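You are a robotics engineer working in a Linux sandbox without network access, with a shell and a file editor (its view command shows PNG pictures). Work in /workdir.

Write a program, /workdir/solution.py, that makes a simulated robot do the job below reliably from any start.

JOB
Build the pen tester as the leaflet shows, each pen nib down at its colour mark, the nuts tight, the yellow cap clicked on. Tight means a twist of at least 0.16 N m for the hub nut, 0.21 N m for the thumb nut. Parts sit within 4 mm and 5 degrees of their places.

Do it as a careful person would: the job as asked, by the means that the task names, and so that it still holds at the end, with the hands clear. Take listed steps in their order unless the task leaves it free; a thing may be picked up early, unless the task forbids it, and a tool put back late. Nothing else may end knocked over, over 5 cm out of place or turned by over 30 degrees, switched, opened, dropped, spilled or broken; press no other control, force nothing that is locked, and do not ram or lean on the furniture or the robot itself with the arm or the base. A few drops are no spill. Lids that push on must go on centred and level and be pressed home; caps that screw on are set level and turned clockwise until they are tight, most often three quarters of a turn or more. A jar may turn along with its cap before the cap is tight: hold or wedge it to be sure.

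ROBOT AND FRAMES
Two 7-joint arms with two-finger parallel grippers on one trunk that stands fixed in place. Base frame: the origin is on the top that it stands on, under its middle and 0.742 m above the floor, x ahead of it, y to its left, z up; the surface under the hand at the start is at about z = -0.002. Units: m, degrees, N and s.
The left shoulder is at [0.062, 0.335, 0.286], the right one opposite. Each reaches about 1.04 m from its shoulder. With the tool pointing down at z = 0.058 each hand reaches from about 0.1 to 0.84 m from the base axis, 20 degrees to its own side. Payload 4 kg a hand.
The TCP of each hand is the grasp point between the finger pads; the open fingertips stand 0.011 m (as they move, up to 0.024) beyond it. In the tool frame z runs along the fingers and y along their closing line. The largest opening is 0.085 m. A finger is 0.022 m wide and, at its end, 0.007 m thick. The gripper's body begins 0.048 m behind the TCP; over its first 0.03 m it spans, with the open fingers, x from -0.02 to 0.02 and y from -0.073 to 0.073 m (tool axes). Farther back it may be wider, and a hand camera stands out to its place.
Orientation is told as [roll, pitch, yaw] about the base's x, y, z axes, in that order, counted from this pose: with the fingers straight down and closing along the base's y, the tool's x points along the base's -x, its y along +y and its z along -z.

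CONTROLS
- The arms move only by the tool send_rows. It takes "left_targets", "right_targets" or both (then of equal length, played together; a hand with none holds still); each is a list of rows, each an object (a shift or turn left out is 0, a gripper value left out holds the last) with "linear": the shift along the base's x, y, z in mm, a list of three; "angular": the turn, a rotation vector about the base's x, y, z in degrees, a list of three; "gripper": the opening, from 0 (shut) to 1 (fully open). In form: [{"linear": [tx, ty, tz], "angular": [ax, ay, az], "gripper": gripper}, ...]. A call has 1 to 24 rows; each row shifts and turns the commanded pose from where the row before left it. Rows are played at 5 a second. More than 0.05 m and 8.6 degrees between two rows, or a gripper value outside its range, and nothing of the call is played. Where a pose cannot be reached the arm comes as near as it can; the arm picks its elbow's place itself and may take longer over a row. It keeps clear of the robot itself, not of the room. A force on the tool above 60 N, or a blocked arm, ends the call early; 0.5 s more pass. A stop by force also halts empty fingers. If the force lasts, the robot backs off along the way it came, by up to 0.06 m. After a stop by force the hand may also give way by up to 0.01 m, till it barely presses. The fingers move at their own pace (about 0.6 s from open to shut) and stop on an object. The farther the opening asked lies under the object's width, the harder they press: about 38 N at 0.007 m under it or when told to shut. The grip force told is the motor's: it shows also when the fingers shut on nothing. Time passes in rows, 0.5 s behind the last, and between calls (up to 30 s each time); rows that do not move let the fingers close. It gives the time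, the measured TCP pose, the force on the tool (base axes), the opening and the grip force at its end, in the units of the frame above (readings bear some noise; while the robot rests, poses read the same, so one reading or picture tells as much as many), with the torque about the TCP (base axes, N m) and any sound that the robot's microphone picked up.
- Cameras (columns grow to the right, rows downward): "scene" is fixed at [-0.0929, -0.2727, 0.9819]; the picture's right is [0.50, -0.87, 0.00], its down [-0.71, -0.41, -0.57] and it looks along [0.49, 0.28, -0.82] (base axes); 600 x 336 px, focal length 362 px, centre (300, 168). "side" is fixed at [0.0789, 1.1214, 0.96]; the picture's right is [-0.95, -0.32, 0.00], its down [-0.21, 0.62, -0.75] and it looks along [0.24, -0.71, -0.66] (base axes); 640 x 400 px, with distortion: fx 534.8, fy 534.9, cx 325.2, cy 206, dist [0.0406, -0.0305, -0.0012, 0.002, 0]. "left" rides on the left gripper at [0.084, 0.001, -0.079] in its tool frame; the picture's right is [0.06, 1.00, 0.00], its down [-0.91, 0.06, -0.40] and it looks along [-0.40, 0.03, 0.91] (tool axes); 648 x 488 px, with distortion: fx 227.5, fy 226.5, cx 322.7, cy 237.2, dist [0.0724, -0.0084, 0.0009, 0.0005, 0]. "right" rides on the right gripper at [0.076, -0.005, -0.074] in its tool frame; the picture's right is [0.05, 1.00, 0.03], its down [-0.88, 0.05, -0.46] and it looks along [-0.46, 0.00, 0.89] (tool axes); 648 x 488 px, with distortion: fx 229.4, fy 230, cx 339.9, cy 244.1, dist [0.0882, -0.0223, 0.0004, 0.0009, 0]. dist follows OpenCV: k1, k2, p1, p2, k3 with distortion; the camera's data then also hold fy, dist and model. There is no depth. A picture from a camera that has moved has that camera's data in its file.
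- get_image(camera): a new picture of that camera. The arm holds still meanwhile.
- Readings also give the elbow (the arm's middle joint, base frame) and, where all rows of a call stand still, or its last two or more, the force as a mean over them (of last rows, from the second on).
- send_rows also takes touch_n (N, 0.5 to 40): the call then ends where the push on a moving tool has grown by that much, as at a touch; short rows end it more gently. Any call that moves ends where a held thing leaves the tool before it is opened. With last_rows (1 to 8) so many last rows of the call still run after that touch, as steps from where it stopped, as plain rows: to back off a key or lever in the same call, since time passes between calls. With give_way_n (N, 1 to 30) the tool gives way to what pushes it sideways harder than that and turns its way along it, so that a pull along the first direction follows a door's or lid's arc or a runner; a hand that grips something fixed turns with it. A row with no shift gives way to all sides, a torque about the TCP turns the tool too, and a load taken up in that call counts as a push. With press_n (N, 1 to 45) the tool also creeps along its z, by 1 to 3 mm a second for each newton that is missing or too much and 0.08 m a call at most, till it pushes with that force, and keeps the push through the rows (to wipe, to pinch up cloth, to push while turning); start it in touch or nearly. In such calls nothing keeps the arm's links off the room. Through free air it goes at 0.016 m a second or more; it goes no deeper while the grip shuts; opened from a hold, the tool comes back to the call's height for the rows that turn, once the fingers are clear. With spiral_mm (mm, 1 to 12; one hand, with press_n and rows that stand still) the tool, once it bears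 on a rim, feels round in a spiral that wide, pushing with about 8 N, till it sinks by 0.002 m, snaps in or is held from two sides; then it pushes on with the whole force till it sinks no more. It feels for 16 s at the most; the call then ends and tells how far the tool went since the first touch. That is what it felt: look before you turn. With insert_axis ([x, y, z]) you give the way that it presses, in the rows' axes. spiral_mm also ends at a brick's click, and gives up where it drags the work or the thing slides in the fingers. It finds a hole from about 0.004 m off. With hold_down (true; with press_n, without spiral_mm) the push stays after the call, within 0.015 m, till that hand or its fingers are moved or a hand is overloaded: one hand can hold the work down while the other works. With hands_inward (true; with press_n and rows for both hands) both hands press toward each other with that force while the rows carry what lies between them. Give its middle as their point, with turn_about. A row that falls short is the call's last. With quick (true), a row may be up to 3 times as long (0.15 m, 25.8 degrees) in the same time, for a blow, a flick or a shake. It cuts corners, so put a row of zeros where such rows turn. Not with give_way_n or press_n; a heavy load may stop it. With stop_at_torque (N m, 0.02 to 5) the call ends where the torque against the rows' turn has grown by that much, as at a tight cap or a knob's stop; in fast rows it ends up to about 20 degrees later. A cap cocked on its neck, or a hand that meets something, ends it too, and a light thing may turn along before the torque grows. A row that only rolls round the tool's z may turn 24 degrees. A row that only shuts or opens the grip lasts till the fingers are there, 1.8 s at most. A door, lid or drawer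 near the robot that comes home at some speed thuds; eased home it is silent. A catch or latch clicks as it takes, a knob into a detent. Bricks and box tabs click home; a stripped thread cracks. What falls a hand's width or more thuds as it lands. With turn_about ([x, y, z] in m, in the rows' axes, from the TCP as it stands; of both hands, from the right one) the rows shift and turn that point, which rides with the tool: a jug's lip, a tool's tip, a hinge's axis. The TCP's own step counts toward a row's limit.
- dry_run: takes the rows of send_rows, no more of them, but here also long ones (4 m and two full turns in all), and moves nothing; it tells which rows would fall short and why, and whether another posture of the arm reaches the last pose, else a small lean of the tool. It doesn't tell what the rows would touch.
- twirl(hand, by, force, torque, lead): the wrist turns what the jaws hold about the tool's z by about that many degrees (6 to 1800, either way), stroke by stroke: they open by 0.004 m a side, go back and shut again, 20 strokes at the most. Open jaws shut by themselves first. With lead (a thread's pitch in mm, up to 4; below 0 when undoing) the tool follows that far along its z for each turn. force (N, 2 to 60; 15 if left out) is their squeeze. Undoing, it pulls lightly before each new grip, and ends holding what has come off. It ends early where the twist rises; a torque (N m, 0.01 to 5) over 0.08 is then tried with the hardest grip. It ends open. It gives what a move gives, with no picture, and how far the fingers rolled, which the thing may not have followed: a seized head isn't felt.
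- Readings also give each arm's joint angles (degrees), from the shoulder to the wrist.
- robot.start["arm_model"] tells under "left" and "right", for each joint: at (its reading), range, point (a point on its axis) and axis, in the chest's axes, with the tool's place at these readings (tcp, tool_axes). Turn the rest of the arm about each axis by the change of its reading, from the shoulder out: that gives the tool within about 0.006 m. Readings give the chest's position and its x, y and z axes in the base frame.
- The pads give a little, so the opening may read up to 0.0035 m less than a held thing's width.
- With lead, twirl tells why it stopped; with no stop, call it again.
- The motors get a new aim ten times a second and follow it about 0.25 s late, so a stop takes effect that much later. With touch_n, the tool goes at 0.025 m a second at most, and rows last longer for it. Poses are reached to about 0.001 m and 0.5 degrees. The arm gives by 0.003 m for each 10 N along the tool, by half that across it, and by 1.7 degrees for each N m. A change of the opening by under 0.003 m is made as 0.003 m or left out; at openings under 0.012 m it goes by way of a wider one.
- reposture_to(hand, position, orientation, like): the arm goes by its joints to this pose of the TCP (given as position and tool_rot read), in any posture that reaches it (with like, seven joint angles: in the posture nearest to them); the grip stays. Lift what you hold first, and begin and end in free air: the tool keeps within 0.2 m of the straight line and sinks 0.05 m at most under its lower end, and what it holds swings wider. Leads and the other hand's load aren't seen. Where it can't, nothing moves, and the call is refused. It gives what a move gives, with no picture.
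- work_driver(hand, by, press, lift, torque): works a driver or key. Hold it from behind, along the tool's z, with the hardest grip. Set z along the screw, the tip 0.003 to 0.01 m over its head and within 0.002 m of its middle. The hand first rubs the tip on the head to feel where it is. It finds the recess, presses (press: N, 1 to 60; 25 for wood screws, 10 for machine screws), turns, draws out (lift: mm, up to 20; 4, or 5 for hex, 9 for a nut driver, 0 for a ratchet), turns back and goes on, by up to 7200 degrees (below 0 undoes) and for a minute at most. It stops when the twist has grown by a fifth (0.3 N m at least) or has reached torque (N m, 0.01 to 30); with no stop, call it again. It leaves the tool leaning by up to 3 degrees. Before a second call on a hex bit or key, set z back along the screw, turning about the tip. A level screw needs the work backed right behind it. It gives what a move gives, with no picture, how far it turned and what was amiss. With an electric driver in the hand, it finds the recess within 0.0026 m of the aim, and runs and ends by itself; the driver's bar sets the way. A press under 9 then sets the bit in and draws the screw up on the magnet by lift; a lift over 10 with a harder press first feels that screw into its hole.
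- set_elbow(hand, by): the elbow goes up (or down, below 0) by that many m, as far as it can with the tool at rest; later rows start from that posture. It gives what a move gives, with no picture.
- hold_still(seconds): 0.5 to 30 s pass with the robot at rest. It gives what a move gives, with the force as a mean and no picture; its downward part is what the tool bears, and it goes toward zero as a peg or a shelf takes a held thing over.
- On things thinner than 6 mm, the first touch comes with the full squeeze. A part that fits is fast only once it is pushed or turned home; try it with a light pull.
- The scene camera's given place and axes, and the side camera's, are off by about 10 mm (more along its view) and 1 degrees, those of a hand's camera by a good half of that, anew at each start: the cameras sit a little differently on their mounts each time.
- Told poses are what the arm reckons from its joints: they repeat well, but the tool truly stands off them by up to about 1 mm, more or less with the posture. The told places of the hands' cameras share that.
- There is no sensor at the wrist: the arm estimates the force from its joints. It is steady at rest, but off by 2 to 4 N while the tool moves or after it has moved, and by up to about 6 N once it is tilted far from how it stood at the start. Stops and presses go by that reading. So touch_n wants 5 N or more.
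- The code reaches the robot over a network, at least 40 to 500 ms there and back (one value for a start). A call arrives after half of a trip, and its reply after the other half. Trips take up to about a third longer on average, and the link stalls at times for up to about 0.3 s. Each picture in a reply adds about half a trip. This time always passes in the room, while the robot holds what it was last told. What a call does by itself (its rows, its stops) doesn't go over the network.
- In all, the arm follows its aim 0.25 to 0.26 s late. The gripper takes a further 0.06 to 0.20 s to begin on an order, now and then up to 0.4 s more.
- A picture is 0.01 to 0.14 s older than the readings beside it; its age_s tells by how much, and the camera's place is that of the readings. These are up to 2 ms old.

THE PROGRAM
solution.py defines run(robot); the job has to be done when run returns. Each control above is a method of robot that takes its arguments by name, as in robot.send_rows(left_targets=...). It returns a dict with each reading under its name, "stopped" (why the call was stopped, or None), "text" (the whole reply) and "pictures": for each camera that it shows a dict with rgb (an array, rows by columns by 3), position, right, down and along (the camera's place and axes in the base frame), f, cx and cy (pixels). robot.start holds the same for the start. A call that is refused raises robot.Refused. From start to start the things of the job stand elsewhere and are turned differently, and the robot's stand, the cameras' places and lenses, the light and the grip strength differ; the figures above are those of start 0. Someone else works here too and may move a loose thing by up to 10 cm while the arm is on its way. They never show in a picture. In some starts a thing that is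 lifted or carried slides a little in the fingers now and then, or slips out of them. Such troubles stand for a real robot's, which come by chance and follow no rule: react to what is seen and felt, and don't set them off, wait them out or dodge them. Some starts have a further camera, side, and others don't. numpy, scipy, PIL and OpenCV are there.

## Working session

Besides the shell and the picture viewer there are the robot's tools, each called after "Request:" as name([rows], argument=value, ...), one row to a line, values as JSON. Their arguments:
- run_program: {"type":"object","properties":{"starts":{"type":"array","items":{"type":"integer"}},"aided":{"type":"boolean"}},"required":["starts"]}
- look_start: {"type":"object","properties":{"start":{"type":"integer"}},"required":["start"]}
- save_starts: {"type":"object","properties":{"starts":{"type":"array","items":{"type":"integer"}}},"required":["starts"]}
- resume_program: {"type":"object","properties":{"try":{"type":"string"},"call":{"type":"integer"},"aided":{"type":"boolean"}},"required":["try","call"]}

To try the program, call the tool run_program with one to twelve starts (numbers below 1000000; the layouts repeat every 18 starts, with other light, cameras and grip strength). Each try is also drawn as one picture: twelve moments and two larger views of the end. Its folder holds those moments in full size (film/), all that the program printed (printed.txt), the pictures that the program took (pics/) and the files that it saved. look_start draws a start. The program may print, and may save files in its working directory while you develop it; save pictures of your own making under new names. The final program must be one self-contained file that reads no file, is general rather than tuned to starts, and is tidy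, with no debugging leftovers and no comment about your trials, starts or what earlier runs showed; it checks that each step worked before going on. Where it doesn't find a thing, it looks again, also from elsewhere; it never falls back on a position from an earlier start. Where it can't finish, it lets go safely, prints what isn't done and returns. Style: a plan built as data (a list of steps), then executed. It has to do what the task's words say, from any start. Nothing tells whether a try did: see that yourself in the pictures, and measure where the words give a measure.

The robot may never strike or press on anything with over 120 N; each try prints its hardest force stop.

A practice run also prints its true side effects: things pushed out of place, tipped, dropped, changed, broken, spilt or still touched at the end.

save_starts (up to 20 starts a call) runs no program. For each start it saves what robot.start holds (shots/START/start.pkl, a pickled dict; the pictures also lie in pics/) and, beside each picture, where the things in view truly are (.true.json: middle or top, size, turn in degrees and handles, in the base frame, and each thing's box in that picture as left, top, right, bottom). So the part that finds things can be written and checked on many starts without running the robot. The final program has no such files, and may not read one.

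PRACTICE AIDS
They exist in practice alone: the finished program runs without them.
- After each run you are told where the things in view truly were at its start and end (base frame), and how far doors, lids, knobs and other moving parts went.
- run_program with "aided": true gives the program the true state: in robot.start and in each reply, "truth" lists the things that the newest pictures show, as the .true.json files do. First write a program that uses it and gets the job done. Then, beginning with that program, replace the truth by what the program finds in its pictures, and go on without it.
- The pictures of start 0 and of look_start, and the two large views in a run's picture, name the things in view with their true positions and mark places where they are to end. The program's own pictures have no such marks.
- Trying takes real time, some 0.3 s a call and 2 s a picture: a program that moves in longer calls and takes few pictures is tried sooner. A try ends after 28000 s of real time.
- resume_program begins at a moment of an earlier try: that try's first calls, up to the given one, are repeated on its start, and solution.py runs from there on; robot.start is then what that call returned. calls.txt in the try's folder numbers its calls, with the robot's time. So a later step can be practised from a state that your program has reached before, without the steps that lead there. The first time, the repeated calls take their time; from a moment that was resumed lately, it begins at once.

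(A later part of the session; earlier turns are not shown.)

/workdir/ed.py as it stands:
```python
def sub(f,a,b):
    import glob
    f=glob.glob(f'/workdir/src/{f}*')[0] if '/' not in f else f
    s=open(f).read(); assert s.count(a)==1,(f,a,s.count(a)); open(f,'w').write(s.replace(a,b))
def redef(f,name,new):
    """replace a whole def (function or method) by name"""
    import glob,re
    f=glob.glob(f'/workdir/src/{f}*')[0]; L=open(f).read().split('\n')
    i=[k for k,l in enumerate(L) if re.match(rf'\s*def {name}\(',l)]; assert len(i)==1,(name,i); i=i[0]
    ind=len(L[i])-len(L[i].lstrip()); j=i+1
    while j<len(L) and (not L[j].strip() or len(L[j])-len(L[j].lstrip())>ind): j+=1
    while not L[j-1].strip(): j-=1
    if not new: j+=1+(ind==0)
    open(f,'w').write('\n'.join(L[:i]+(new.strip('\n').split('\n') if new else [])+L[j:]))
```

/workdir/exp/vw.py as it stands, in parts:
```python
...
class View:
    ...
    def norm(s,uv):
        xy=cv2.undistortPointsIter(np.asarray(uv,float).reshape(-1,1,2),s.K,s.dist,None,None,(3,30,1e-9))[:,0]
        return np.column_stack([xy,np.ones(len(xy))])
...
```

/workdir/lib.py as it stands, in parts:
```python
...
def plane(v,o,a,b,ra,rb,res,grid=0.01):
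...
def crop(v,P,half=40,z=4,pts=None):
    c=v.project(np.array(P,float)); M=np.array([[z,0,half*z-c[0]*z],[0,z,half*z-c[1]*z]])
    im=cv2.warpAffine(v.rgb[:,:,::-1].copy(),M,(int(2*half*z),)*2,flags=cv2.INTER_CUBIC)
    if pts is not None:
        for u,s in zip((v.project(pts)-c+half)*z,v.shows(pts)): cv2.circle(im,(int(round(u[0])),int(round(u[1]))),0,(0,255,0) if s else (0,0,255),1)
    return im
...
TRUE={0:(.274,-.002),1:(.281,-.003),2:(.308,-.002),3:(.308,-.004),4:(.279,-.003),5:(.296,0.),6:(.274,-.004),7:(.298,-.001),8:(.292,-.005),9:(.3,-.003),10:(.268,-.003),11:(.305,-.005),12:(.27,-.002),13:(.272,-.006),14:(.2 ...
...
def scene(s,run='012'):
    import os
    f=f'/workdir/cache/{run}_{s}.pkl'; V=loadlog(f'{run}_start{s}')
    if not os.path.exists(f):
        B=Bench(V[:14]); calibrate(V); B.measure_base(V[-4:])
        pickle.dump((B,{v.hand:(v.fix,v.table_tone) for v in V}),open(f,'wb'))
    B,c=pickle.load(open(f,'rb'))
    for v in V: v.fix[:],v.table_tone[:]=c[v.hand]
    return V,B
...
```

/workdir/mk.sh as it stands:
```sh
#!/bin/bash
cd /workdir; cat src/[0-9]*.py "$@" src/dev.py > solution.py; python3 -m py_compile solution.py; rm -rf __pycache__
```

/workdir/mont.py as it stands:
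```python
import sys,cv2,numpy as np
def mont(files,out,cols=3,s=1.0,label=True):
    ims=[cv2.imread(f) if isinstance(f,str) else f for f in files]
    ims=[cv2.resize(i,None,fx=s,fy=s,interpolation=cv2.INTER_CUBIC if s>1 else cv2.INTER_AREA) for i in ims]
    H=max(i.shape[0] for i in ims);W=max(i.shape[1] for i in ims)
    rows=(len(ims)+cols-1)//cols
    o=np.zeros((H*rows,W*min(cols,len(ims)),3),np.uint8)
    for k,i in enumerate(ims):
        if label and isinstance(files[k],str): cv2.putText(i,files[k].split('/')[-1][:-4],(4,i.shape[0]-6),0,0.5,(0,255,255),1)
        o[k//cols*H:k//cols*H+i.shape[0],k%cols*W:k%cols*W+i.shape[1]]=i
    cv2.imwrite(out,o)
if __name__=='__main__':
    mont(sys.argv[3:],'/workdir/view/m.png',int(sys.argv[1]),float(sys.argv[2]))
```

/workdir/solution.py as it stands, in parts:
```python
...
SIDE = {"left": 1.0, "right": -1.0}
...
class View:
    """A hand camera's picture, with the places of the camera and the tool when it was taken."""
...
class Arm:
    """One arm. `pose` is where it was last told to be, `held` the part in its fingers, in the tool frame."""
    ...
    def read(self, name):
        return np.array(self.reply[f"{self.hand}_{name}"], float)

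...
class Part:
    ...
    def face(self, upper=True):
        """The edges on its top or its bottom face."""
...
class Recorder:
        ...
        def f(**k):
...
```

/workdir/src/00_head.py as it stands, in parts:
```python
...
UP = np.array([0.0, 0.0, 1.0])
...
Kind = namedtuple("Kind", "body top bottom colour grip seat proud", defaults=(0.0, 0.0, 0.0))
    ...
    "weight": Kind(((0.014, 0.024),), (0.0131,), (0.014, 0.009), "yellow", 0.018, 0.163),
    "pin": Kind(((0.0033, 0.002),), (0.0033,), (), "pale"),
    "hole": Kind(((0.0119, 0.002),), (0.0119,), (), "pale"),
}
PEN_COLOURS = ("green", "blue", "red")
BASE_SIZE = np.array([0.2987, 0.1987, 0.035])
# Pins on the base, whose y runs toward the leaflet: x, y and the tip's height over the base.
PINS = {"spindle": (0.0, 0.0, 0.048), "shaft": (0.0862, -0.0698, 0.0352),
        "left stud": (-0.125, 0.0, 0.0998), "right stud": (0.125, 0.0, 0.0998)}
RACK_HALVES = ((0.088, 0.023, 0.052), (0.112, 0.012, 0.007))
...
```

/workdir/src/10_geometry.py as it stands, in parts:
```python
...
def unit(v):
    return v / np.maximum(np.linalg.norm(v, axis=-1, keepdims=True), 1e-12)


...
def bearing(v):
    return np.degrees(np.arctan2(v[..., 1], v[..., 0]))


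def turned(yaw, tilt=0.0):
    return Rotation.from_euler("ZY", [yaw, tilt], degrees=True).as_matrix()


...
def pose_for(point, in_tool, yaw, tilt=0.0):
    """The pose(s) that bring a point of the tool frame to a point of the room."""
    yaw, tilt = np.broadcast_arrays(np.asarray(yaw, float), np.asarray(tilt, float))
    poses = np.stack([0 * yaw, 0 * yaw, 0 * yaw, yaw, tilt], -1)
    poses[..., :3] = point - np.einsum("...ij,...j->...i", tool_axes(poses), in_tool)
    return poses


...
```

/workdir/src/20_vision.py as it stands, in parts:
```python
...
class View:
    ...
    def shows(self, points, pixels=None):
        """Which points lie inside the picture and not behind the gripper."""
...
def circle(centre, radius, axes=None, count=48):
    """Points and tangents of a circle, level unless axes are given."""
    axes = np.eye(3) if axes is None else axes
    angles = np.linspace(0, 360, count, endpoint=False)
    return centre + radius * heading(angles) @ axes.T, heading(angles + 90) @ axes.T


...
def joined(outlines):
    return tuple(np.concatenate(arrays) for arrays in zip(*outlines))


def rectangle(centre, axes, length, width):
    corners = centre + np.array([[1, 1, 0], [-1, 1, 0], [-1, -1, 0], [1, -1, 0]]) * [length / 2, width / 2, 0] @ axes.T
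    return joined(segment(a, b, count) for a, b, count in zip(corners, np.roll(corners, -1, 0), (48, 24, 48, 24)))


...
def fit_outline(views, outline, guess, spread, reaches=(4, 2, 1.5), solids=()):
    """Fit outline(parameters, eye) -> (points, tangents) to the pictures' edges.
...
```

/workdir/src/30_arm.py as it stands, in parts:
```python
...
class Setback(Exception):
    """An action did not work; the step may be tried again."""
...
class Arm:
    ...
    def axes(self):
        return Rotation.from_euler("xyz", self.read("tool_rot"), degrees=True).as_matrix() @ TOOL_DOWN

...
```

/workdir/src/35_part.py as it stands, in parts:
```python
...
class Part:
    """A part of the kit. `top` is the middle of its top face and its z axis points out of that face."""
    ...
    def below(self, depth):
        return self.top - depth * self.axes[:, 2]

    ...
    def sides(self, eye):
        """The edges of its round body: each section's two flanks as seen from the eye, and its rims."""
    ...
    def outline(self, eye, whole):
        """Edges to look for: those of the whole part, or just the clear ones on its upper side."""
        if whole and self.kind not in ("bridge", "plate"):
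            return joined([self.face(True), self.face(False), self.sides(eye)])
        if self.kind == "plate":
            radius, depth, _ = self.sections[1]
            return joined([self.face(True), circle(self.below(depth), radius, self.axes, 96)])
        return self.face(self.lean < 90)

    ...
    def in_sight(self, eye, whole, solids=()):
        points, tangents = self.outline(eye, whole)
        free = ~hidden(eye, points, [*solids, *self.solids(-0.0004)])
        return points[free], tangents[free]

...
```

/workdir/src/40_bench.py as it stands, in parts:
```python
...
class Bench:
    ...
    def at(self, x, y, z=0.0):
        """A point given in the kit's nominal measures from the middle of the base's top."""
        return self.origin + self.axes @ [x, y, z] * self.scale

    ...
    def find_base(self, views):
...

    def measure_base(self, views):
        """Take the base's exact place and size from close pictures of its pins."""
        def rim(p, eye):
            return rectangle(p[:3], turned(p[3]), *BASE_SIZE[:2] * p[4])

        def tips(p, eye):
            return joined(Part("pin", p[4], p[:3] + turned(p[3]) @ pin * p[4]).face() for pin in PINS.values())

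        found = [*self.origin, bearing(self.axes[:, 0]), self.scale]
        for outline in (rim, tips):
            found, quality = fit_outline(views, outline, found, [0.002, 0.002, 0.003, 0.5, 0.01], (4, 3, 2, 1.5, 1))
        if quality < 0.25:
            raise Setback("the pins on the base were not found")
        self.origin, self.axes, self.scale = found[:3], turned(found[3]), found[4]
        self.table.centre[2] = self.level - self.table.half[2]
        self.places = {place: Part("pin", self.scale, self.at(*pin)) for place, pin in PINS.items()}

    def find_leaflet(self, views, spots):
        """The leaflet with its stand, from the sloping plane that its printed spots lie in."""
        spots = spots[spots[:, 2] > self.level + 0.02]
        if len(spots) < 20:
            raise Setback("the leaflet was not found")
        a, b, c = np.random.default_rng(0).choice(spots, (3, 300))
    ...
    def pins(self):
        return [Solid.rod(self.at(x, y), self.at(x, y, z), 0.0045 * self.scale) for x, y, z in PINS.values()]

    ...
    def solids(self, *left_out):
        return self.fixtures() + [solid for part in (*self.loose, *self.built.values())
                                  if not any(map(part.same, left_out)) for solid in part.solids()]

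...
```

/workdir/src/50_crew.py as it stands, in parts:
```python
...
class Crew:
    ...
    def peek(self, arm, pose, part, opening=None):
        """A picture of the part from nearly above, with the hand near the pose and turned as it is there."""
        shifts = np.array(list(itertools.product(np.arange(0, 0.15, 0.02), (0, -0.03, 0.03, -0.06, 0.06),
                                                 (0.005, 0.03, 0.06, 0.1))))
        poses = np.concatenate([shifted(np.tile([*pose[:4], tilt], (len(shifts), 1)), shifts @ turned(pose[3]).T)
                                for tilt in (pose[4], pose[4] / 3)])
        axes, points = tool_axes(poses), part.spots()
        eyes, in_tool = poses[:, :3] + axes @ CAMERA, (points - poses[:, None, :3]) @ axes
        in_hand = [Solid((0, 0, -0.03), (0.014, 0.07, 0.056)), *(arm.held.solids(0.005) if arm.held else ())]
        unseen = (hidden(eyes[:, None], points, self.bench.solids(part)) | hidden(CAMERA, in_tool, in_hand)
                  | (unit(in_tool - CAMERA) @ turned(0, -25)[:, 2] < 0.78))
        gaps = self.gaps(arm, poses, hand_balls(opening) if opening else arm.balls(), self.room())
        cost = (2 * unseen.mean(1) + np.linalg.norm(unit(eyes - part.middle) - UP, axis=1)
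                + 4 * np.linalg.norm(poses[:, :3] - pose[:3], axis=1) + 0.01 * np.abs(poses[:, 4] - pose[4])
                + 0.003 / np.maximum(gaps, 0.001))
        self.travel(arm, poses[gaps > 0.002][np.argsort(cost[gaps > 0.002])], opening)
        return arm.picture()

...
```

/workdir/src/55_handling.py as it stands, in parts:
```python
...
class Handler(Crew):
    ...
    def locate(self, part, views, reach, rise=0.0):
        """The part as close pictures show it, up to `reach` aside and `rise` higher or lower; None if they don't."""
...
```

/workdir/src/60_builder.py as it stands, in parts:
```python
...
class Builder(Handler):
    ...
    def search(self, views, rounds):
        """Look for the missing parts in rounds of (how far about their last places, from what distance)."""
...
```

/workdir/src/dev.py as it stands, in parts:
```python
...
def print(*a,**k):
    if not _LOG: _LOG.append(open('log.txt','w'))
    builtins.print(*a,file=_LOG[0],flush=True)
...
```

Request:
run_program(starts=[18,3,35], aided=true)

```text
start 18: the program ran to its end; ended at 553 s after 228 calls; force stops 0; side effects: none; picture: runs/013_start18/film.png
truly, at the start (base frame, m): drive wheel middle [0.336, -0.368, 0.011], turned -31.0 degrees; thrust bearing middle [0.119, 0.151, 0.004], turned -176.0 degrees; test plate middle [0.376, 0.463, 0.01], turned -101.0 degrees; pillar middle [0.505, 0.193, 0.034], turned -71.0 degrees; pillar middle [0.4, -0.375, 0.034], turned -108.0 degrees; pen bridge middle [0.183, -0.106, 0.004], turned 77.0 degrees; guide bush middle [0.341, -0.142, 0.014], turned -175.0 degrees; test pen middle [0.552, 0.435, 0.069], turned -104.0 degrees; pen weight middle [0.432, -0.29, 0.01], turned 49.0 degrees; guide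 bush middle [0.283, -0.193, 0.014], turned 103.0 degrees; test pen middle [0.539, 0.384, 0.069], turned -104.0 degrees; pen weight middle [0.272, -0.12, 0.01], turned 172.0 degrees; guide bush middle [0.691, 0.347, 0.014], turned 107.0 degrees; test pen middle [0.561, 0.487, 0.069], turned -104.0 degrees; pen weight middle [0.538, 0.219, 0.01], turned -175.0 degrees; shaft cap middle [0.216, 0.178, 0.006], turned -28.0 degrees
truly, at the end (base frame, m): drive wheel middle [0.276, 0.088, 0.044], turned 60.0 degrees; thrust bearing middle [0.362, 0.153, 0.037], turned 170.0 degrees; test plate middle [0.361, 0.152, 0.055], turned -149.0 degrees; pillar middle [0.505, 0.193, 0.034], turned -71.0 degrees; pillar middle [0.4, -0.375, 0.034], turned -108.0 degrees; pen bridge middle [0.183, -0.106, 0.004], turned 77.0 degrees; guide bush middle [0.341, -0.142, 0.014], turned -175.0 degrees; test pen middle [0.552, 0.435, 0.069], turned -104.0 degrees; pen weight middle [0.432, -0.29, 0.01], turned 49.0 degrees; guide bush middle [0.283, -0.193, 0.014], turned 103.0 degrees; test pen middle [0.539, 0.384, 0.069], turned -104.0 degrees; pen weight middle [0.272, -0.12, 0.01], turned 172.0 degrees; guide bush middle [0.691, 0.347, 0.014], turned 107.0 degrees; test pen middle [0.561, 0.487, 0.069], turned -104.0 degrees; pen weight middle [0.538, 0.219, 0.01], turned -175.0 degrees; shaft cap middle [0.276, 0.089, 0.066], turned -50.0 degrees
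#179 fit plate at the spindle: the plate is no longer where it was
 = self.over(self.bench.built[place, name], 10)
                  ~~~~~~~~~^^^^^^^^^^^^^^^^^^^^^^^^^^^^^^^^^^^
  File "solution.py", line 1595, in over
    strain = self.strain(arm, part, pose_for(part.top, held.top, yaws))
TypeError: Handler.strain() missing 1 required positional argument: 'width'

real 403 cpu 100

start 3: the program ran to its end; ended at 444 s after 200 calls; force stops 0; side effects: none; picture: runs/013_start3/film.png
truly, at the start (base frame, m): drive wheel middle [0.324, 0.025, 0.01], turned -153.0 degrees; thrust bearing middle [0.39, -0.021, 0.003], turned -128.0 degrees; test plate middle [0.229, 0.521, 0.009], turned 43.0 degrees; pillar middle [0.448, 0.015, 0.037], turned 69.0 degrees; pillar middle [0.288, 0.063, 0.037], turned 157.0 degrees; pen bridge middle [0.168, 0.008, 0.003], turned -94.0 degrees; guide bush middle [0.497, 0.674, 0.015], turned -78.0 degrees; test pen middle [0.458, 0.57, 0.076], turned -92.0 degrees; pen weight middle [0.163, 0.213, 0.009], turned 79.0 degrees; guide bush middle [0.306, 0.804, 0.015], turned -106.0 degrees; test pen middle [0.455, 0.511, 0.076], turned -92.0 degrees; pen weight middle [-0.002, 0.104, 0.009], turned 150.0 degrees; guide bush middle [0.306, -0.228, 0.015], turned 48.0 degrees; test pen middle [0.46, 0.629, 0.076], turned -92.0 degrees; pen weight middle [0.055, 0.6, 0.009], turned 101.0 degrees; shaft cap middle [0.476, 0.191, 0.005], turned 130.0 degrees
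truly, at the end (base frame, m): drive wheel middle [0.248, 0.167, 0.048], turned -95.0 degrees; thrust bearing middle [0.327, 0.256, 0.041], turned 77.0 degrees; test plate middle [0.328, 0.256, 0.06], turned -33.0 degrees; pillar middle [0.448, 0.015, 0.037], turned 69.0 degrees; pillar middle [0.288, 0.063, 0.037], turned 157.0 degrees; pen bridge middle [0.168, 0.008, 0.003], turned -94.0 degrees; guide bush middle [0.497, 0.674, 0.015], turned -78.0 degrees; test pen middle [0.458, 0.57, 0.076], turned -92.0 degrees; pen weight middle [0.163, 0.213, 0.009], turned 79.0 degrees; guide bush middle [0.306, 0.804, 0.015], turned -106.0 degrees; test pen middle [0.455, 0.511, 0.076], turned -92.0 degrees; pen weight middle [-0.002, 0.104, 0.009], turned 150.0 degrees; guide bush middle [0.306, -0.228, 0.015], turned 48.0 degrees; test pen middle [0.46, 0.629, 0.076], turned -92.0 degrees; pen weight middle [0.055, 0.6, 0.009], turned 101.0 degrees; shaft cap middle [0.248, 0.166, 0.073], turned 121.0 degrees
#108 fit bearing at the spindle: the bearing slipped out of the fingers
 = self.over(self.bench.built[place, name], 10)
                  ~~~~~~~~~^^^^^^^^^^^^^^^^^^^^^^^^^^^^^^^^^^^
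  File "solution.py", line 1595, in over
    strain = self.strain(arm, part, pose_for(part.top, held.top, yaws))
TypeError: Handler.strain() missing 1 required positional argument: 'width'

real 318 cpu 61

start 35: the program ran to its end; ended at 360 s after 161 calls; force stops 0; side effects: none; picture: runs/013_start35/film.png
truly, at the start (base frame, m): drive wheel middle [0.523, -0.32, 0.005], turned 169.0 degrees; thrust bearing middle [0.555, -0.75, -0.003], turned -165.0 degrees; test plate middle [0.261, 0.138, 0.004], turned -162.0 degrees; pillar middle [0.535, -0.579, 0.031], turned 167.0 degrees; pillar middle [0.369, -0.806, 0.031], turned -45.0 degrees; pen bridge middle [0.19, -0.681, -0.003], turned -124.0 degrees; guide bush middle [0.202, -0.158, 0.009], turned 91.0 degrees; test pen middle [0.417, 0.082, 0.069], turned -78.0 degrees; pen weight middle [0.128, 0.012, 0.004], turned -71.0 degrees; guide bush middle [0.175, -0.32, 0.009], turned 64.0 degrees; test pen middle [0.43, 0.025, 0.069], turned -78.0 degrees; pen weight middle [0.416, -0.666, 0.004], turned 20.0 degrees; guide bush middle [0.496, -0.157, 0.009], turned -153.0 degrees; test pen middle [0.404, 0.139, 0.069], turned -78.0 degrees; pen weight middle [0.156, -0.406, 0.004], turned -61.0 degrees; shaft cap middle [0.207, -0.239, -0.001], turned -95.0 degrees
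truly, at the end (base frame, m): drive wheel middle [0.319, -0.36, 0.042], turned -179.0 degrees; thrust bearing middle [0.372, -0.255, 0.035], turned -137.0 degrees; test plate middle [0.372, -0.255, 0.054], turned 177.0 degrees; pillar middle [0.535, -0.579, 0.031], turned 167.0 degrees; pillar middle [0.369, -0.806, 0.031], turned -45.0 degrees; pen bridge middle [0.19, -0.681, -0.003], turned -124.0 degrees; guide bush middle [0.202, -0.158, 0.009], turned 91.0 degrees; test pen middle [0.417, 0.082, 0.069], turned -78.0 degrees; pen weight middle [0.128, 0.012, 0.004], turned -71.0 degrees; guide bush middle [0.175, -0.32, 0.009], turned 64.0 degrees; test pen middle [0.43, 0.025, 0.069], turned -78.0 degrees; pen weight middle [0.416, -0.666, 0.004], turned 20.0 degrees; guide bush middle [0.496, -0.157, 0.009], turned -153.0 degrees; test pen middle [0.404, 0.139, 0.069], turned -78.0 degrees; pen weight middle [0.156, -0.406, 0.004], turned -61.0 degrees; shaft cap middle [0.319, -0.36, 0.066], turned -134.0 degrees
 = self.over(self.bench.built[place, name], 10)
                  ~~~~~~~~~^^^^^^^^^^^^^^^^^^^^^^^^^^^^^^^^^^^
  File "solution.py", line 1595, in over
    strain = self.strain(arm, part, pose_for(part.top, held.top, yaws))
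TypeError: Handler.strain() missing 1 required positional argument: 'width'

real 280 cpu 52
```

```bash
cd /workdir && python3 - <<'E'
from ed import *
sub('60','pose_for(part.top, held.top, yaws))','pose_for(part.top, held.top, yaws), held.width)')
E
cat > sm.py <<'E'
"""condensed log"""
import sys,re
for d in sys.argv[1:]:
    d,*pat=d.split(':')
    out=['## '+d]
    for l in open(f'runs/{d}/log.txt'):
        l=l.rstrip()
        if l.startswith('====='):
            m=re.findall(r"'([^']*)'",l); t=l.split(') ')[1].split(); out.append(' '.join(m[:2]).replace('fit ','')+(f' T{t[1]}' if t[1]!='0' else '')+f' @{t[3]}:')
        elif l.startswith('  #'):
            if 'spiral' in l: out[-1]+=' SPIRAL'+('' if 'sank' in l else '!')
            if 'heard' in l: out[-1]+=' '+re.search(r"heard: ([^']*)",l)[1].upper()
            if 'blocked' in l or 'passed' in l or 'REFUSED' in l: out[-1]+=' STOP'+l.split()[0]
        elif l.startswith(('   cand','   MOVE','   base')): pass
        else:
            l=re.sub(r'\s+',' ',l).replace('[ ','[').replace(' ]',']').replace('move total ','c').replace("'TRUE', ",'').replace(', ',' ')
            l=re.sub(r'locate [a-z ]*','L',l).replace('grip ','G').replace('short ','s')
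            out[-1]+=' '+l.strip()
    print('\n'.join(o for i,o in enumerate(out) if not i or not pat or re.search(pat[0],o)))
E
python3 sm.py 013_start18 013_start3 013_start35; ./mk.sh; ls runs/013_start18/pics | grep -c png; grep -c " pic " runs/013_start18/log.txt; tail -1 runs/013_start18/calls.txt;  ls runs/013_start18/pics | tail -2; grep " pic " runs/013_start18/log.txt | tail -1
```

```text
## 013_start18
survey @0:
bearing @135: c27.9 L[0.8 0.9 -0.] 0.71 L[-0.5 0.3 0.] 0.5 L[1.9 -0.1 0.] 0.5 G[-0.6 -0. 1.1] -1.0 ([1.6 0.0 0.2] 0) G[-0.2 -0. 0.6] -0.4 ([1.6 -0.2 -0.4] 0) s0.0 L[-0.3 0.3 -0.6] 0.62
wheel @156: c29.7 L[-0.9 0.1 -0.] 0.83 L[-0. -0.1 -0.] 0.85 L[0.6 -0.1 -0.] 0.67 G[-0.8 -0. 0.4] -0.6 ([1.2 -0.5 0.0] 1) G[-0.7 -0. 0.5] -0.3 ([0.7 -1.1 0.5] 1) s0.3 L[0.1 -0. 0.2] 0.81
plate @174: c30.3 L[-1.1 0.7 -0.] 0.01 fit plate at the spindle: the plate is no longer where it was
plate T1 @179: c28.9 L[-0. 0.5 -0.] 0.68 L[-0. 0.4 0.] 0.66 L[0. 0. -0.] 0.34 G[-0.2 0. -0.2] 0.1 ([0.9 0.2 -0.2] 0) G[-0.1 -0. -0.5] -0.2 ([1.5 0.2 -0.7] 0) s-0.1 L[0.7 0.2 0.1] 0.68
cap @205: c27.8 L[-0.5 0.4 0.] 0.38 L[0.6 0. -0.] 0.56 L[-0.2 -0.1 0.] 0.49 G[-0.4 0. 0.3] -0.1 ([0.6 0.7 0.4] 0) G[-0.3 0. 0.2] -0.1 ([0.7 -0.1 0.1] 0) s-2.4 L[-0.6 1.2 -6.8] 0.48
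click cap @228: Traceback (most recent call last): File "solution.py" line 1803 in run try: _run(REC) ~~~~^^^^^ File "solution.py" line 1737 in run if not builder.carry_out(step): ~~~~~~~~~~~~~~~~~^^^^^^ File "solution.py" line 1696 in carry_out getattr(self step.action)(*filter(None step[1:])) ~~~~~~~~~~~~~~~~~~~~~~~~~~^^^^^^^^^^^^^^^^^^^^^^^^^ File "solution.py" line 1622 in click arm cap _ = self.over(self.bench.built[place name] 10) ~~~~~~~~~^^^^^^^^^^^^^^^^^^^^^^^^^^^^^^^^^^^ File "solution.py" line 1595 in over strain = self.strain(arm part pose_for(part.top held.top yaws)) TypeError: Handler.strain() missing 1 required positional argument: 'width' 
## 013_start3
survey @0:
bearing @92: c31.3 L[-0.5 -0.4 -0.] 0.54 L[-0.2 0.3 -0.] 0.81 L[0.4 0.7 0.] 0.31 G[-0.1 -0. 0.] -1.3 ([-0.9 0.2 -0.9] 0) fit bearing at the spindle: the bearing slipped out of the fingers
bearing T1 @108: c30.8 L[-0.3 -0.3 -0.] 0.73 L[0. 0.1 -0.] 0.77 L[-0.5 1.2 -0.] 0.3 G[0.4 -0. 0.2] -0.2 ([0.7 -0.6 -0.6] 180) G[0.9 0. -0.5] 0.0 ([1.1 -0.3 -0.9] 180) s36.6 SPIRAL s-0.4 L[-0.3 -1.2 -0.8] 0.65
wheel @137: c27.4 L[-0.8 -0. -0.] 0.84 L[-0.1 0.1 -0.] 0.86 L[0. 0.5 0.] 0.34 G[1.4 0. -1.1] 1.4 ([-0.3 0.7 0.6] 0) G[0.1 0. -0.3] 0.0 ([0.5 0.6 0.1] 0) s-0.1 L[-0.4 -0.1 -0.1] 0.79
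plate @155: c35.8 L[0.1 -0.8 -0.] 0.71 L[-0.2 -0.4 -0.] 0.61 L[2.9 -0.9 -0.] 0.1 G[0.4 -0. -0.4] -0.1 ([0.6 -0.6 -0.7] 0) G[-0.9 -0. -0.7] -0.2 ([-0.6 -0.5 -0.6] 0) s-0.5 L[-0.8 -0.5 -0.5] 0.65
cap @176: c28.7 L[-0.3 0.5 -0.] 0.54 L[0.2 0.1 -0.] 0.46 L[0.2 0.7 -0.] 0.42 G[-0.1 0. 0.2] 0.7 ([-0.1 -0.1 -0.3] 0) G[-0.2 0. 0.4] 0.6 ([0.3 0.1 -1.5] 0) s-1.8 L[-1.6 0.3 -2.9] 0.52
click cap @200: Traceback (most recent call last): File "solution.py" line 1803 in run try: _run(REC) ~~~~^^^^^ File "solution.py" line 1737 in run if not builder.carry_out(step): ~~~~~~~~~~~~~~~~~^^^^^^ File "solution.py" line 1696 in carry_out getattr(self step.action)(*filter(None step[1:])) ~~~~~~~~~~~~~~~~~~~~~~~~~~^^^^^^^^^^^^^^^^^^^^^^^^^ File "solution.py" line 1622 in click arm cap _ = self.over(self.bench.built[place name] 10) ~~~~~~~~~^^^^^^^^^^^^^^^^^^^^^^^^^^^^^^^^^^^ File "solution.py" line 1595 in over strain = self.strain(arm part pose_for(part.top held.top yaws)) TypeError: Handler.strain() missing 1 required positional argument: 'width' 
## 013_start35
survey @0:
bearing @77: c29.4 L[-0.3 -0.9 -0.] 0.37 L[-0.1 -0. -0.] 0.77 L[-0.5 0.4 0.] 0.34 G[0.3 -0. -0.3] -0.1 ([0.5 -0.2 -0.8] 0) G[1. -0. -0.1] -0.2 ([0.8 -0.5 0.4] 0) s0.4 L[-0.3 -0.5 -0.4] 0.67
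wheel @97: c32.3 L[-0. -0.1 -0.] 0.79 L[-0.1 -0. -0.] 0.85 L[-0.1 -0.8 0.] 0.46 G[0.9 0. -0.2] 0.3 ([0.5 0.2 -0.5] 0) G[0.2 0. -0.] 0.2 ([0.0 0.3 -0.4] 0) s36.4 SPIRAL s-0.1 L[0.1 0.3 -0.1] 0.79
plate @116: c28.0 L[-0. 0.2 -0.] 0.62 L[0.5 -0.4 -0.] 0.59 L[-0.1 -0.8 -0.] 0.29 G[0.4 0. -0.1] 0.0 ([0.3 1.0 -0.2] 0) G[0.2 -0. -0.7] -0.1 ([-0.4 0.4 -1.3] 0) s6.3 SPIRAL s-1.4 L[0.5 0.4 -0.5] 0.65
cap @138: c35.6 L[-0.5 0.8 0.] 0.47 L[0.3 0.1 0.] 0.5 L[-1.3 0.6 0.] 0.41 G[0.6 0. -1.2] -0.5 ([1.5 0.1 0.3] 0) G[0.3 0. -0.3] -0.2 ([1.7 0.2 -0.9] 0) s2.2 SPIRAL s-5.2 L[0.1 -0.5 -1.7] 0.53
click cap @161: Traceback (most recent call last): File "solution.py" line 1803 in run try: _run(REC) ~~~~^^^^^ File "solution.py" line 1737 in run if not builder.carry_out(step): ~~~~~~~~~~~~~~~~~^^^^^^ File "solution.py" line 1696 in carry_out getattr(self step.action)(*filter(None step[1:])) ~~~~~~~~~~~~~~~~~~~~~~~~~~^^^^^^^^^^^^^^^^^^^^^^^^^ File "solution.py" line 1622 in click arm cap _ = self.over(self.bench.built[place name] 10) ~~~~~~~~~^^^^^^^^^^^^^^^^^^^^^^^^^^^^^^^^^^^ File "solution.py" line 1595 in over strain = self.strain(arm part pose_for(part.top held.top yaws)) TypeError: Handler.strain() missing 1 required positional argument: 'width' 
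89
85
228 553.1 s get_image
267_right.json
267_right.png
  #228 pic right
```

```bash
cd /workdir && cat >> lib.py <<'E'
import io,os
REC=types.SimpleNamespace(n=0,truth=None); NOTES=[]
class _U(pickle.Unpickler):
    def persistent_load(s,n): return REC if n=='robot' else globals()[n]
def loads(b): return _U(io.BytesIO(b)).load()
class Run:
    def __init__(s,d):
        s.d=d=f'/workdir/runs/{d}'; s.log=pickle.load(open(d+'/log.pkl','rb')); s.ck=pickle.load(open(d+'/ckpt.pkl','rb')); s.notes=loads(open(d+'/notes.pkl','rb').read())
        ns=[i for i,l in enumerate(s.log) if l[0]=='get_image']
        fs=sorted((f for f in os.listdir(d+'/pics') if f.endswith('png')),key=lambda f:int(f.split('_')[0]))
        fs=fs[len(s.log[0][2].get('pictures') or []):]
        if len(fs)!=len(ns): print('PICS',len(fs),len(ns))
        s.files=dict(zip(ns,fs)); s.ns=ns
        s.arms={a.hand:a for a in s.state(1e9).arms} if s.ck else {h:Arm(types.SimpleNamespace(start=s.log[0][2]),h) for h in SIDE}
    def state(s,n): return loads(s.ck[max([k for k in s.ck if k<=n] or [min(s.ck)])])[0]
    def view(s,n):
        _,k,r=s.log[n]; a=s.arms[k['camera']]
        a.reply=next(l[2] for l in s.log[n::-1] if isinstance(l[2],dict) and 'left_position' in l[2])
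        v=View({**r['pictures'][a.hand],'rgb':cv2.imread(f'{s.d}/pics/{s.files[n]}')[...,::-1].copy()},a); v.n=n; v.truth=r.get('truth'); return v
    def views(s,a,b): return [s.view(n) for n in s.ns if a<=n<=b]
def label(im,t): cv2.putText(im,str(t),(3,12),0,0.42,(0,255,255)); return im
E
cat > res.py <<'E'
"""res.py RUN CALL : build solution.py that resumes from that checkpoint"""
import sys,pickle,zlib,base64,os
ck=pickle.load(open(f'runs/{sys.argv[1]}/ckpt.pkl','rb'))
open('/tmp/state.py','w').write(f"STATE={base64.b64encode(zlib.compress(ck[int(sys.argv[2])]))!r}\n"+''.join(a+'\n' for a in sys.argv[3:]))
os.system('./mk.sh /tmp/state.py')
E
cat > t3.py <<'E'
from lib import *
ims=[]
for d in ('013_start18','013_start3','013_start35'):
    R=Run(d)
    for k,n,p,seen,vs in R.notes:
        if p.kind=='pin':
            v=R.view(vs[0]); ims.append(label(crop(v,p.top,25,6,seen.face()[0][::2]),(d,n)))
mont(ims,'view/m.png',4)
E
python3 t3.py
```

```text
(no output)
```

View /workdir/view/m.png

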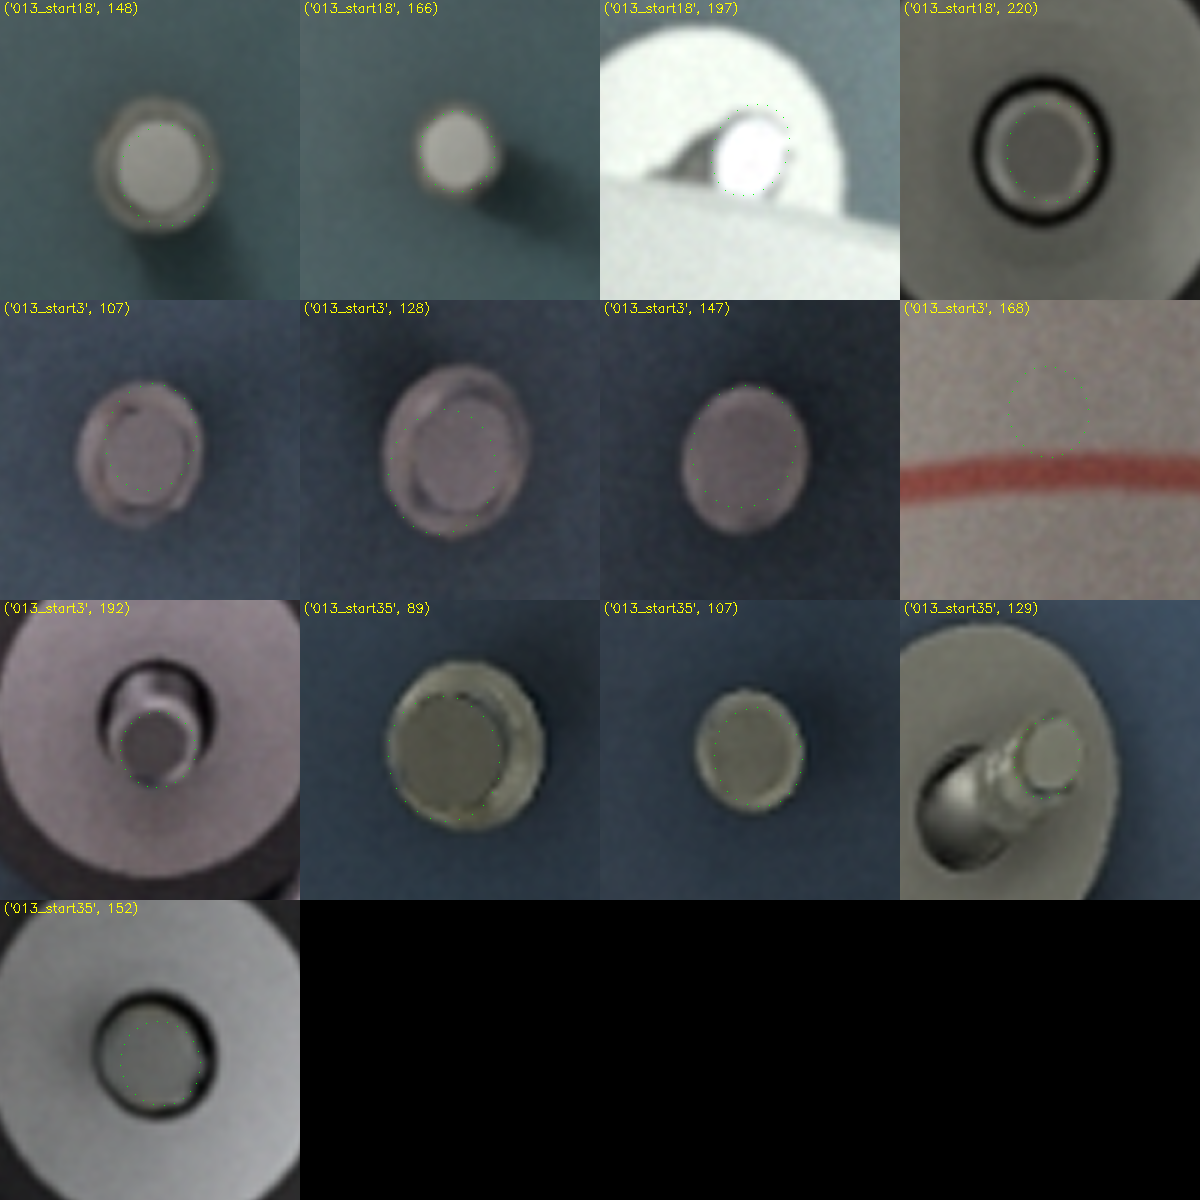

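```bash
cd /workdir && cat > t3.py <<'E'
from lib import *
ims=[]
for d in ('013_start18','013_start3','013_start35'):
    R=Run(d); B=R.state(0).bench; n0=min(R.ck); V=R.views(0,n0+45); print(B.origin,B.scale,[a.camera_fix for a in R.arms.values()])
    for pl in ('spindle','shaft','left stud','right stud'):
        P=B.places[pl].top
        c=[v for v in V if v.shows(P) and v.shows(P-.02*UP) and unit(v.eye-P)[2]<.85 and (v.n<n0+17 or 'stud' in pl)]
        v=min(c,key=lambda v:np.linalg.norm(v.eye-P)); dd=unit((P-v.eye)*[1,1,0])
        ims.append(label(plane(v,P,np.cross(dd,UP)*B.scale,UP*B.scale,(-.011,.011),(-.04,.008),.0001,.005),pl))
mont(ims,'view/m.png',6)
E
python3 t3.py
```

```text
[0.3619 0.1524 0.0316] 0.9610670390839757 [array([-0.0015,  0.0024,  0.0095,  0.0045, -0.0143,  0.0047]), array([ 0.0012,  0.0011,  0.0027, -0.0049,  0.0015, -0.002 ])]
[0.3279 0.2562 0.0341] 1.0811742007266625 [array([ 0.0019,  0.0044, -0.0117,  0.0018,  0.0027, -0.0032]), array([-0.0045,  0.0044, -0.0086, -0.0029,  0.0007,  0.0009])]
[ 0.3717 -0.2548  0.0278] 1.0642753871693142 [array([0.0033, 0.0028, 0.0024, 0.0006, 0.0031, 0.0015]), array([ 0.0041, -0.0008, -0.0032, -0.0013,  0.01  ,  0.0054])]
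```

View /workdir/view/m.png

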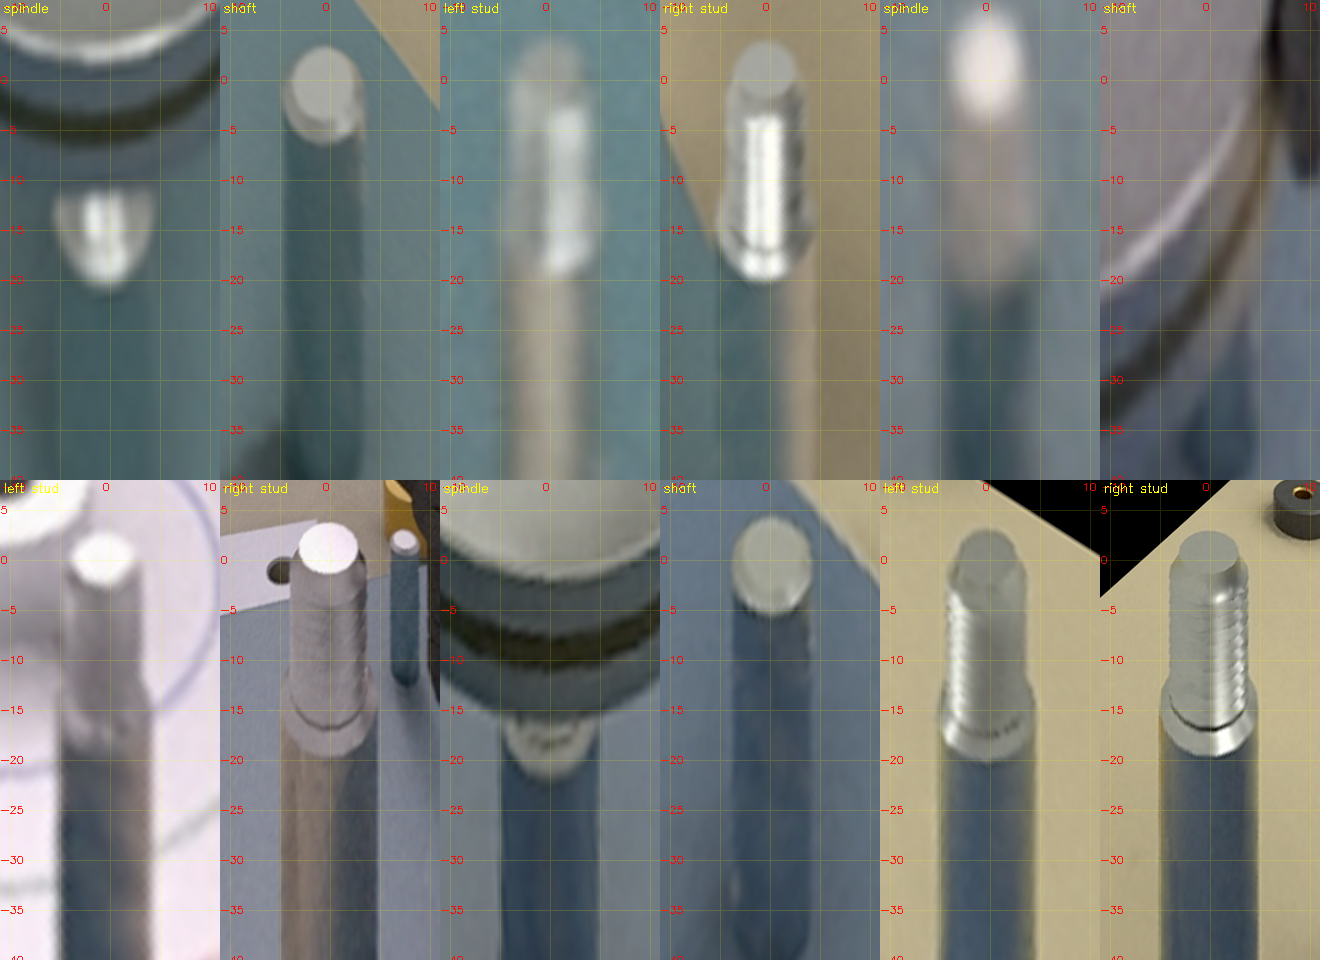

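```bash
cd /workdir && python3 - <<'E'
from ed import *
sub('00','''    "pin": Kind(((0.0033, 0.002),), (0.0033,), (), "pale"),
''','''    "shaft": Kind(((0.004, 0.008),), (0.0029,), (), "pale"),
    "stud": Kind(((0.004, 0.0155),), (0.0029,), (), "pale"),
''')
sub('00','''PEN_COLOURS =''','''# Further circles that show from above: (radius, depth).
LEDGES = {"plate": ((0.090, 0.0185),), "shaft": ((0.004, 0.0012),), "stud": ((0.004, 0.0012), (0.005, 0.0155))}
PEN_COLOURS =''')
sub('35','''        if self.kind == "plate":
            radius, depth, _ = self.sections[1]
            return joined([self.face(True), circle(self.below(depth), radius, self.axes, 96)])
        return self.face(self.lean < 90)''','''        ledges = [circle(self.below(depth * self.scale), radius * self.scale, self.axes, 48 + int(500 * radius))
                  for radius, depth in LEDGES.get(self.kind, ())]
        return joined([self.face(self.lean < 90), *ledges])''')
sub('40','''            return joined(Part("pin", p[4], p[:3] + turned(p[3]) @ pin * p[4]).face() for pin in PINS.values())''','''            return joined(circle(p[:3] + turned(p[3]) @ pin * p[4], 0.0033 * p[4]) for pin in PINS.values())''')
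sub('40','''{place: Part("pin", self.scale, self.at(*pin)) for place, pin in PINS.items()}''','''{place: Part("shaft" if place == "shaft" else "stud", self.scale, self.at(*pin))
                       for place, pin in PINS.items()}''')
sub('50','np.arange(0, 0.15, 0.02), (0, -0.03, 0.03, -0.06, 0.06)','np.arange(0, 0.21, 0.02), (0, -0.03, 0.03, -0.07, 0.07)')
sub('50','(2 * unseen.mean(1)','(3 * unseen.mean(1)')
E
cat > t3.py <<'E'
from lib import *
ims=[]
for d in ('013_start18','013_start3','013_start35'):
    R=Run(d)
    for k,n,p,seen,vs in R.notes:
        if p.kind=='pin':
            b=R.state(n); B=b.bench
            p=Part('shaft' if np.linalg.norm(p.top-B.places['shaft'].top)<.01 else 'stud',p.scale,p.top)
            v=R.view(vs[0]); seen=b.locate(p,[v],.003) or p; ims.append(label(crop(v,p.top,20,5,seen.in_sight(v.eye,False,B.solids())[0][::2]),(d,n)))
    B=R.state(0).bench; V=R.views(0,min(R.ck))
    V=[v for v in V if min(np.linalg.norm(v.eye-B.at(x,y,.1)) for x,y,_ in PINS.values())<.225]
    def pins(p): return [Part('shaft' if k=='shaft' else 'stud',p[4],p[:3]+turned(p[3])@pin*p[4]) for k,pin in PINS.items()]
    g=[*B.origin,bearing(B.axes[:,0]),B.scale]
    f,q=fit_outline(V,lambda p,e:joined([x.outline(e,False) for x in pins(p)]+[x.sides(e) for x in pins(p)]),g,[0.002, 0.002, 0.003, 0.5, 0.0001],(2,1.5,1),[s for x in pins(g) for s in x.solids(-.0004)])
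    print(len(V),(f-g)*[1000,1000,1000,1,1],q)
mont(ims,'view/m.png',7)
E
python3 t3.py
```

```text
   locate stud [ 1.2 -0.2  0. ] 0.6
   locate shaft [0.3 0.  0. ] 0.71
   locate stud [ 0.5  0.4 -0. ] 0.23
   locate shaft [ 0.   0.7 -0. ] 0.5
8 [ 0.1519 -0.1299  0.826   0.0346 -0.    ] 0.4802982113077459
   locate stud [-0.7 -0.2 -0. ] 0.32
   locate stud [-0.9 -0.5  0. ] 0.44
   locate shaft [-0.2 -1.   0. ] 0.25
   locate stud [ 2.6 -0.1 -0. ] 0.04
   locate shaft [-0.5  0.4 -0. ] 0.44
4 [ 0.2144 -0.2021  0.6045 -0.0954 -0.    ] 0.4722026504088785
   locate stud [-0.1  0.   0. ] 0.38
   locate shaft [-0.1  0.   0. ] 0.35
   locate stud [ 0.7 -0.1 -0. ] 0.3
   locate shaft [-0.6 -0.7  0. ] 0.38
5 [ 0.1892 -0.1927  0.6395  0.0601 -0.    ] 0.5767526226843188
```

View /workdir/view/m.png

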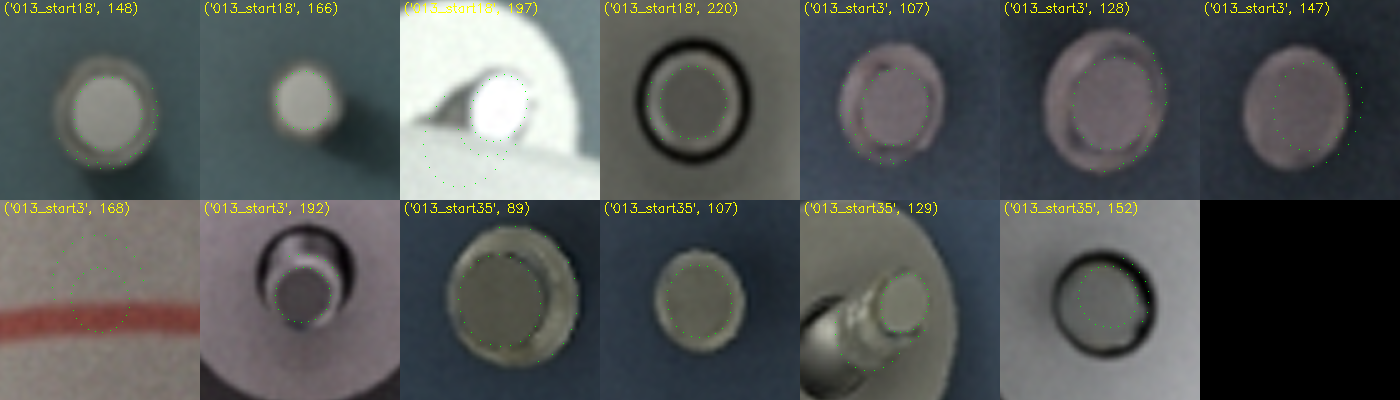

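```bash
cd /workdir && python3 - <<'E'
from ed import *
sub('40','0.0045 * self.scale','0.0034 * self.scale')
sub('00','''{"spindle": (0.0, 0.0, 0.048), "shaft": (0.0862, -0.0698, 0.0352),
        "left stud": (-0.125, 0.0, 0.0998), "right stud": (0.125, 0.0, 0.0998)}''','''{"spindle": (0.0, 0.0, 0.0487), "shaft": (0.0862, -0.0698, 0.0359),
        "left stud": (-0.125, 0.0, 0.1003), "right stud": (0.125, 0.0, 0.1003)}''')
redef('40','measure_base','''
    def measure_base(self, views):
        """Take the base's exact place and size from close pictures of its pins."""
        def pins(p):
            return {place: Part("shaft" if place == "shaft" else "stud", p[4], p[:3] + turned(p[3]) @ pin * p[4])
                    for place, pin in PINS.items()}

        def rim(p, eye):
            return rectangle(p[:3], turned(p[3]), *BASE_SIZE[:2] * p[4])

        def tips(p, eye):
            return joined(edges for pin in pins(p).values() for edges in (pin.face(), pin.sides(eye)))

        found = [*self.origin, bearing(self.axes[:, 0]), self.scale]
        for outline in (rim, tips):
            found, quality = fit_outline(views, outline, found, [0.002, 0.002, 0.003, 0.5, 0.01], (4, 3, 2, 1.5, 1))
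        print('   base quality', quality)  # DEV
        if quality < 0.25:
            raise Setback("the pins on the base were not found")
        self.origin, self.axes, self.scale, self.places = found[:3], turned(found[3]), found[4], pins(found)
        self.table.centre[2] = self.level - self.table.half[2]
''')
E
python3 t3.py | grep locate | tr '\n' ' '; cat > t4.py <<'E'
from lib import *
for s in (18,20,34,27,35,33):
    V,B=scene(s); o,sc,l=B.origin,B.scale,B.level; B.find_base(V[:14]); 
    if (B.leaflet[0].centre-B.origin)@B.axes[:,1]<0: B.axes=B.axes@turned(180)
    B.measure_base(V[-4:]); print(s,(B.origin-o)*1000,round(sc,4),round(B.scale,4),round(TRUE[s%18][0]/.286,4),round(B.level,4),TRUE[s%18][1])
E
python3 t4.py
```

```text
   locate stud [ 1.2 -0.1  0. ] 0.5    locate shaft [0.3 0.  0. ] 0.64    locate stud [ 0.5  0.4 -0. ] 0.23    locate shaft [0.1 0.6 0. ] 0.7    locate stud [-0.6 -0.3  0. ] 0.35    locate stud [-0.9 -0.4  0. ] 0.48    locate shaft [-0.7  0.2  0. ] 0.53    locate stud [ 2.5 -0.7  0. ] 0.01    locate shaft [-0.5  0.4 -0. ] 0.4    locate stud [-0.1  0.  -0. ] 0.5    locate shaft [-0.2  0.1  0. ] 0.52    locate stud [ 0.7 -0.1 -0. ] 0.24    locate shaft [-0.3  0.4 -0. ] 0.57    base quality 0.5337214419716283
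18 [ 0.1821 -0.0366  0.4947] 0.9608 0.9618 0.958 -0.0013 -0.002
   base quality 0.57513427734375
20 [-0.0326 -0.2982 -0.0147] 1.079 1.0785 1.0769 -0.0023 -0.002
   base quality 0.6432753713507401
34 [ 0.0112 -0.352   0.5652] 0.982 0.9818 0.9825 -0.0076 -0.007
   base quality 0.5109028979399358
27 [-0.4122 -0.0943 -0.395 ] 1.0499 1.0505 1.049 -0.0035 -0.003
   base quality 0.5749493110470656
35 [-0.0527  0.0342 -0.2306] 1.0651 1.0672 1.0629 -0.0088 -0.009
   base quality 0.44971492811913083
33 [ 0.2285 -0.0642  0.921 ] 0.9295 0.9278 0.9301 -0.003 -0.004
```

```bash
cd /workdir && ./mk.sh; python3 -m pyflakes solution.py 2>&1 | head -5
```

```text
python3.13: No module named pyflakes
```

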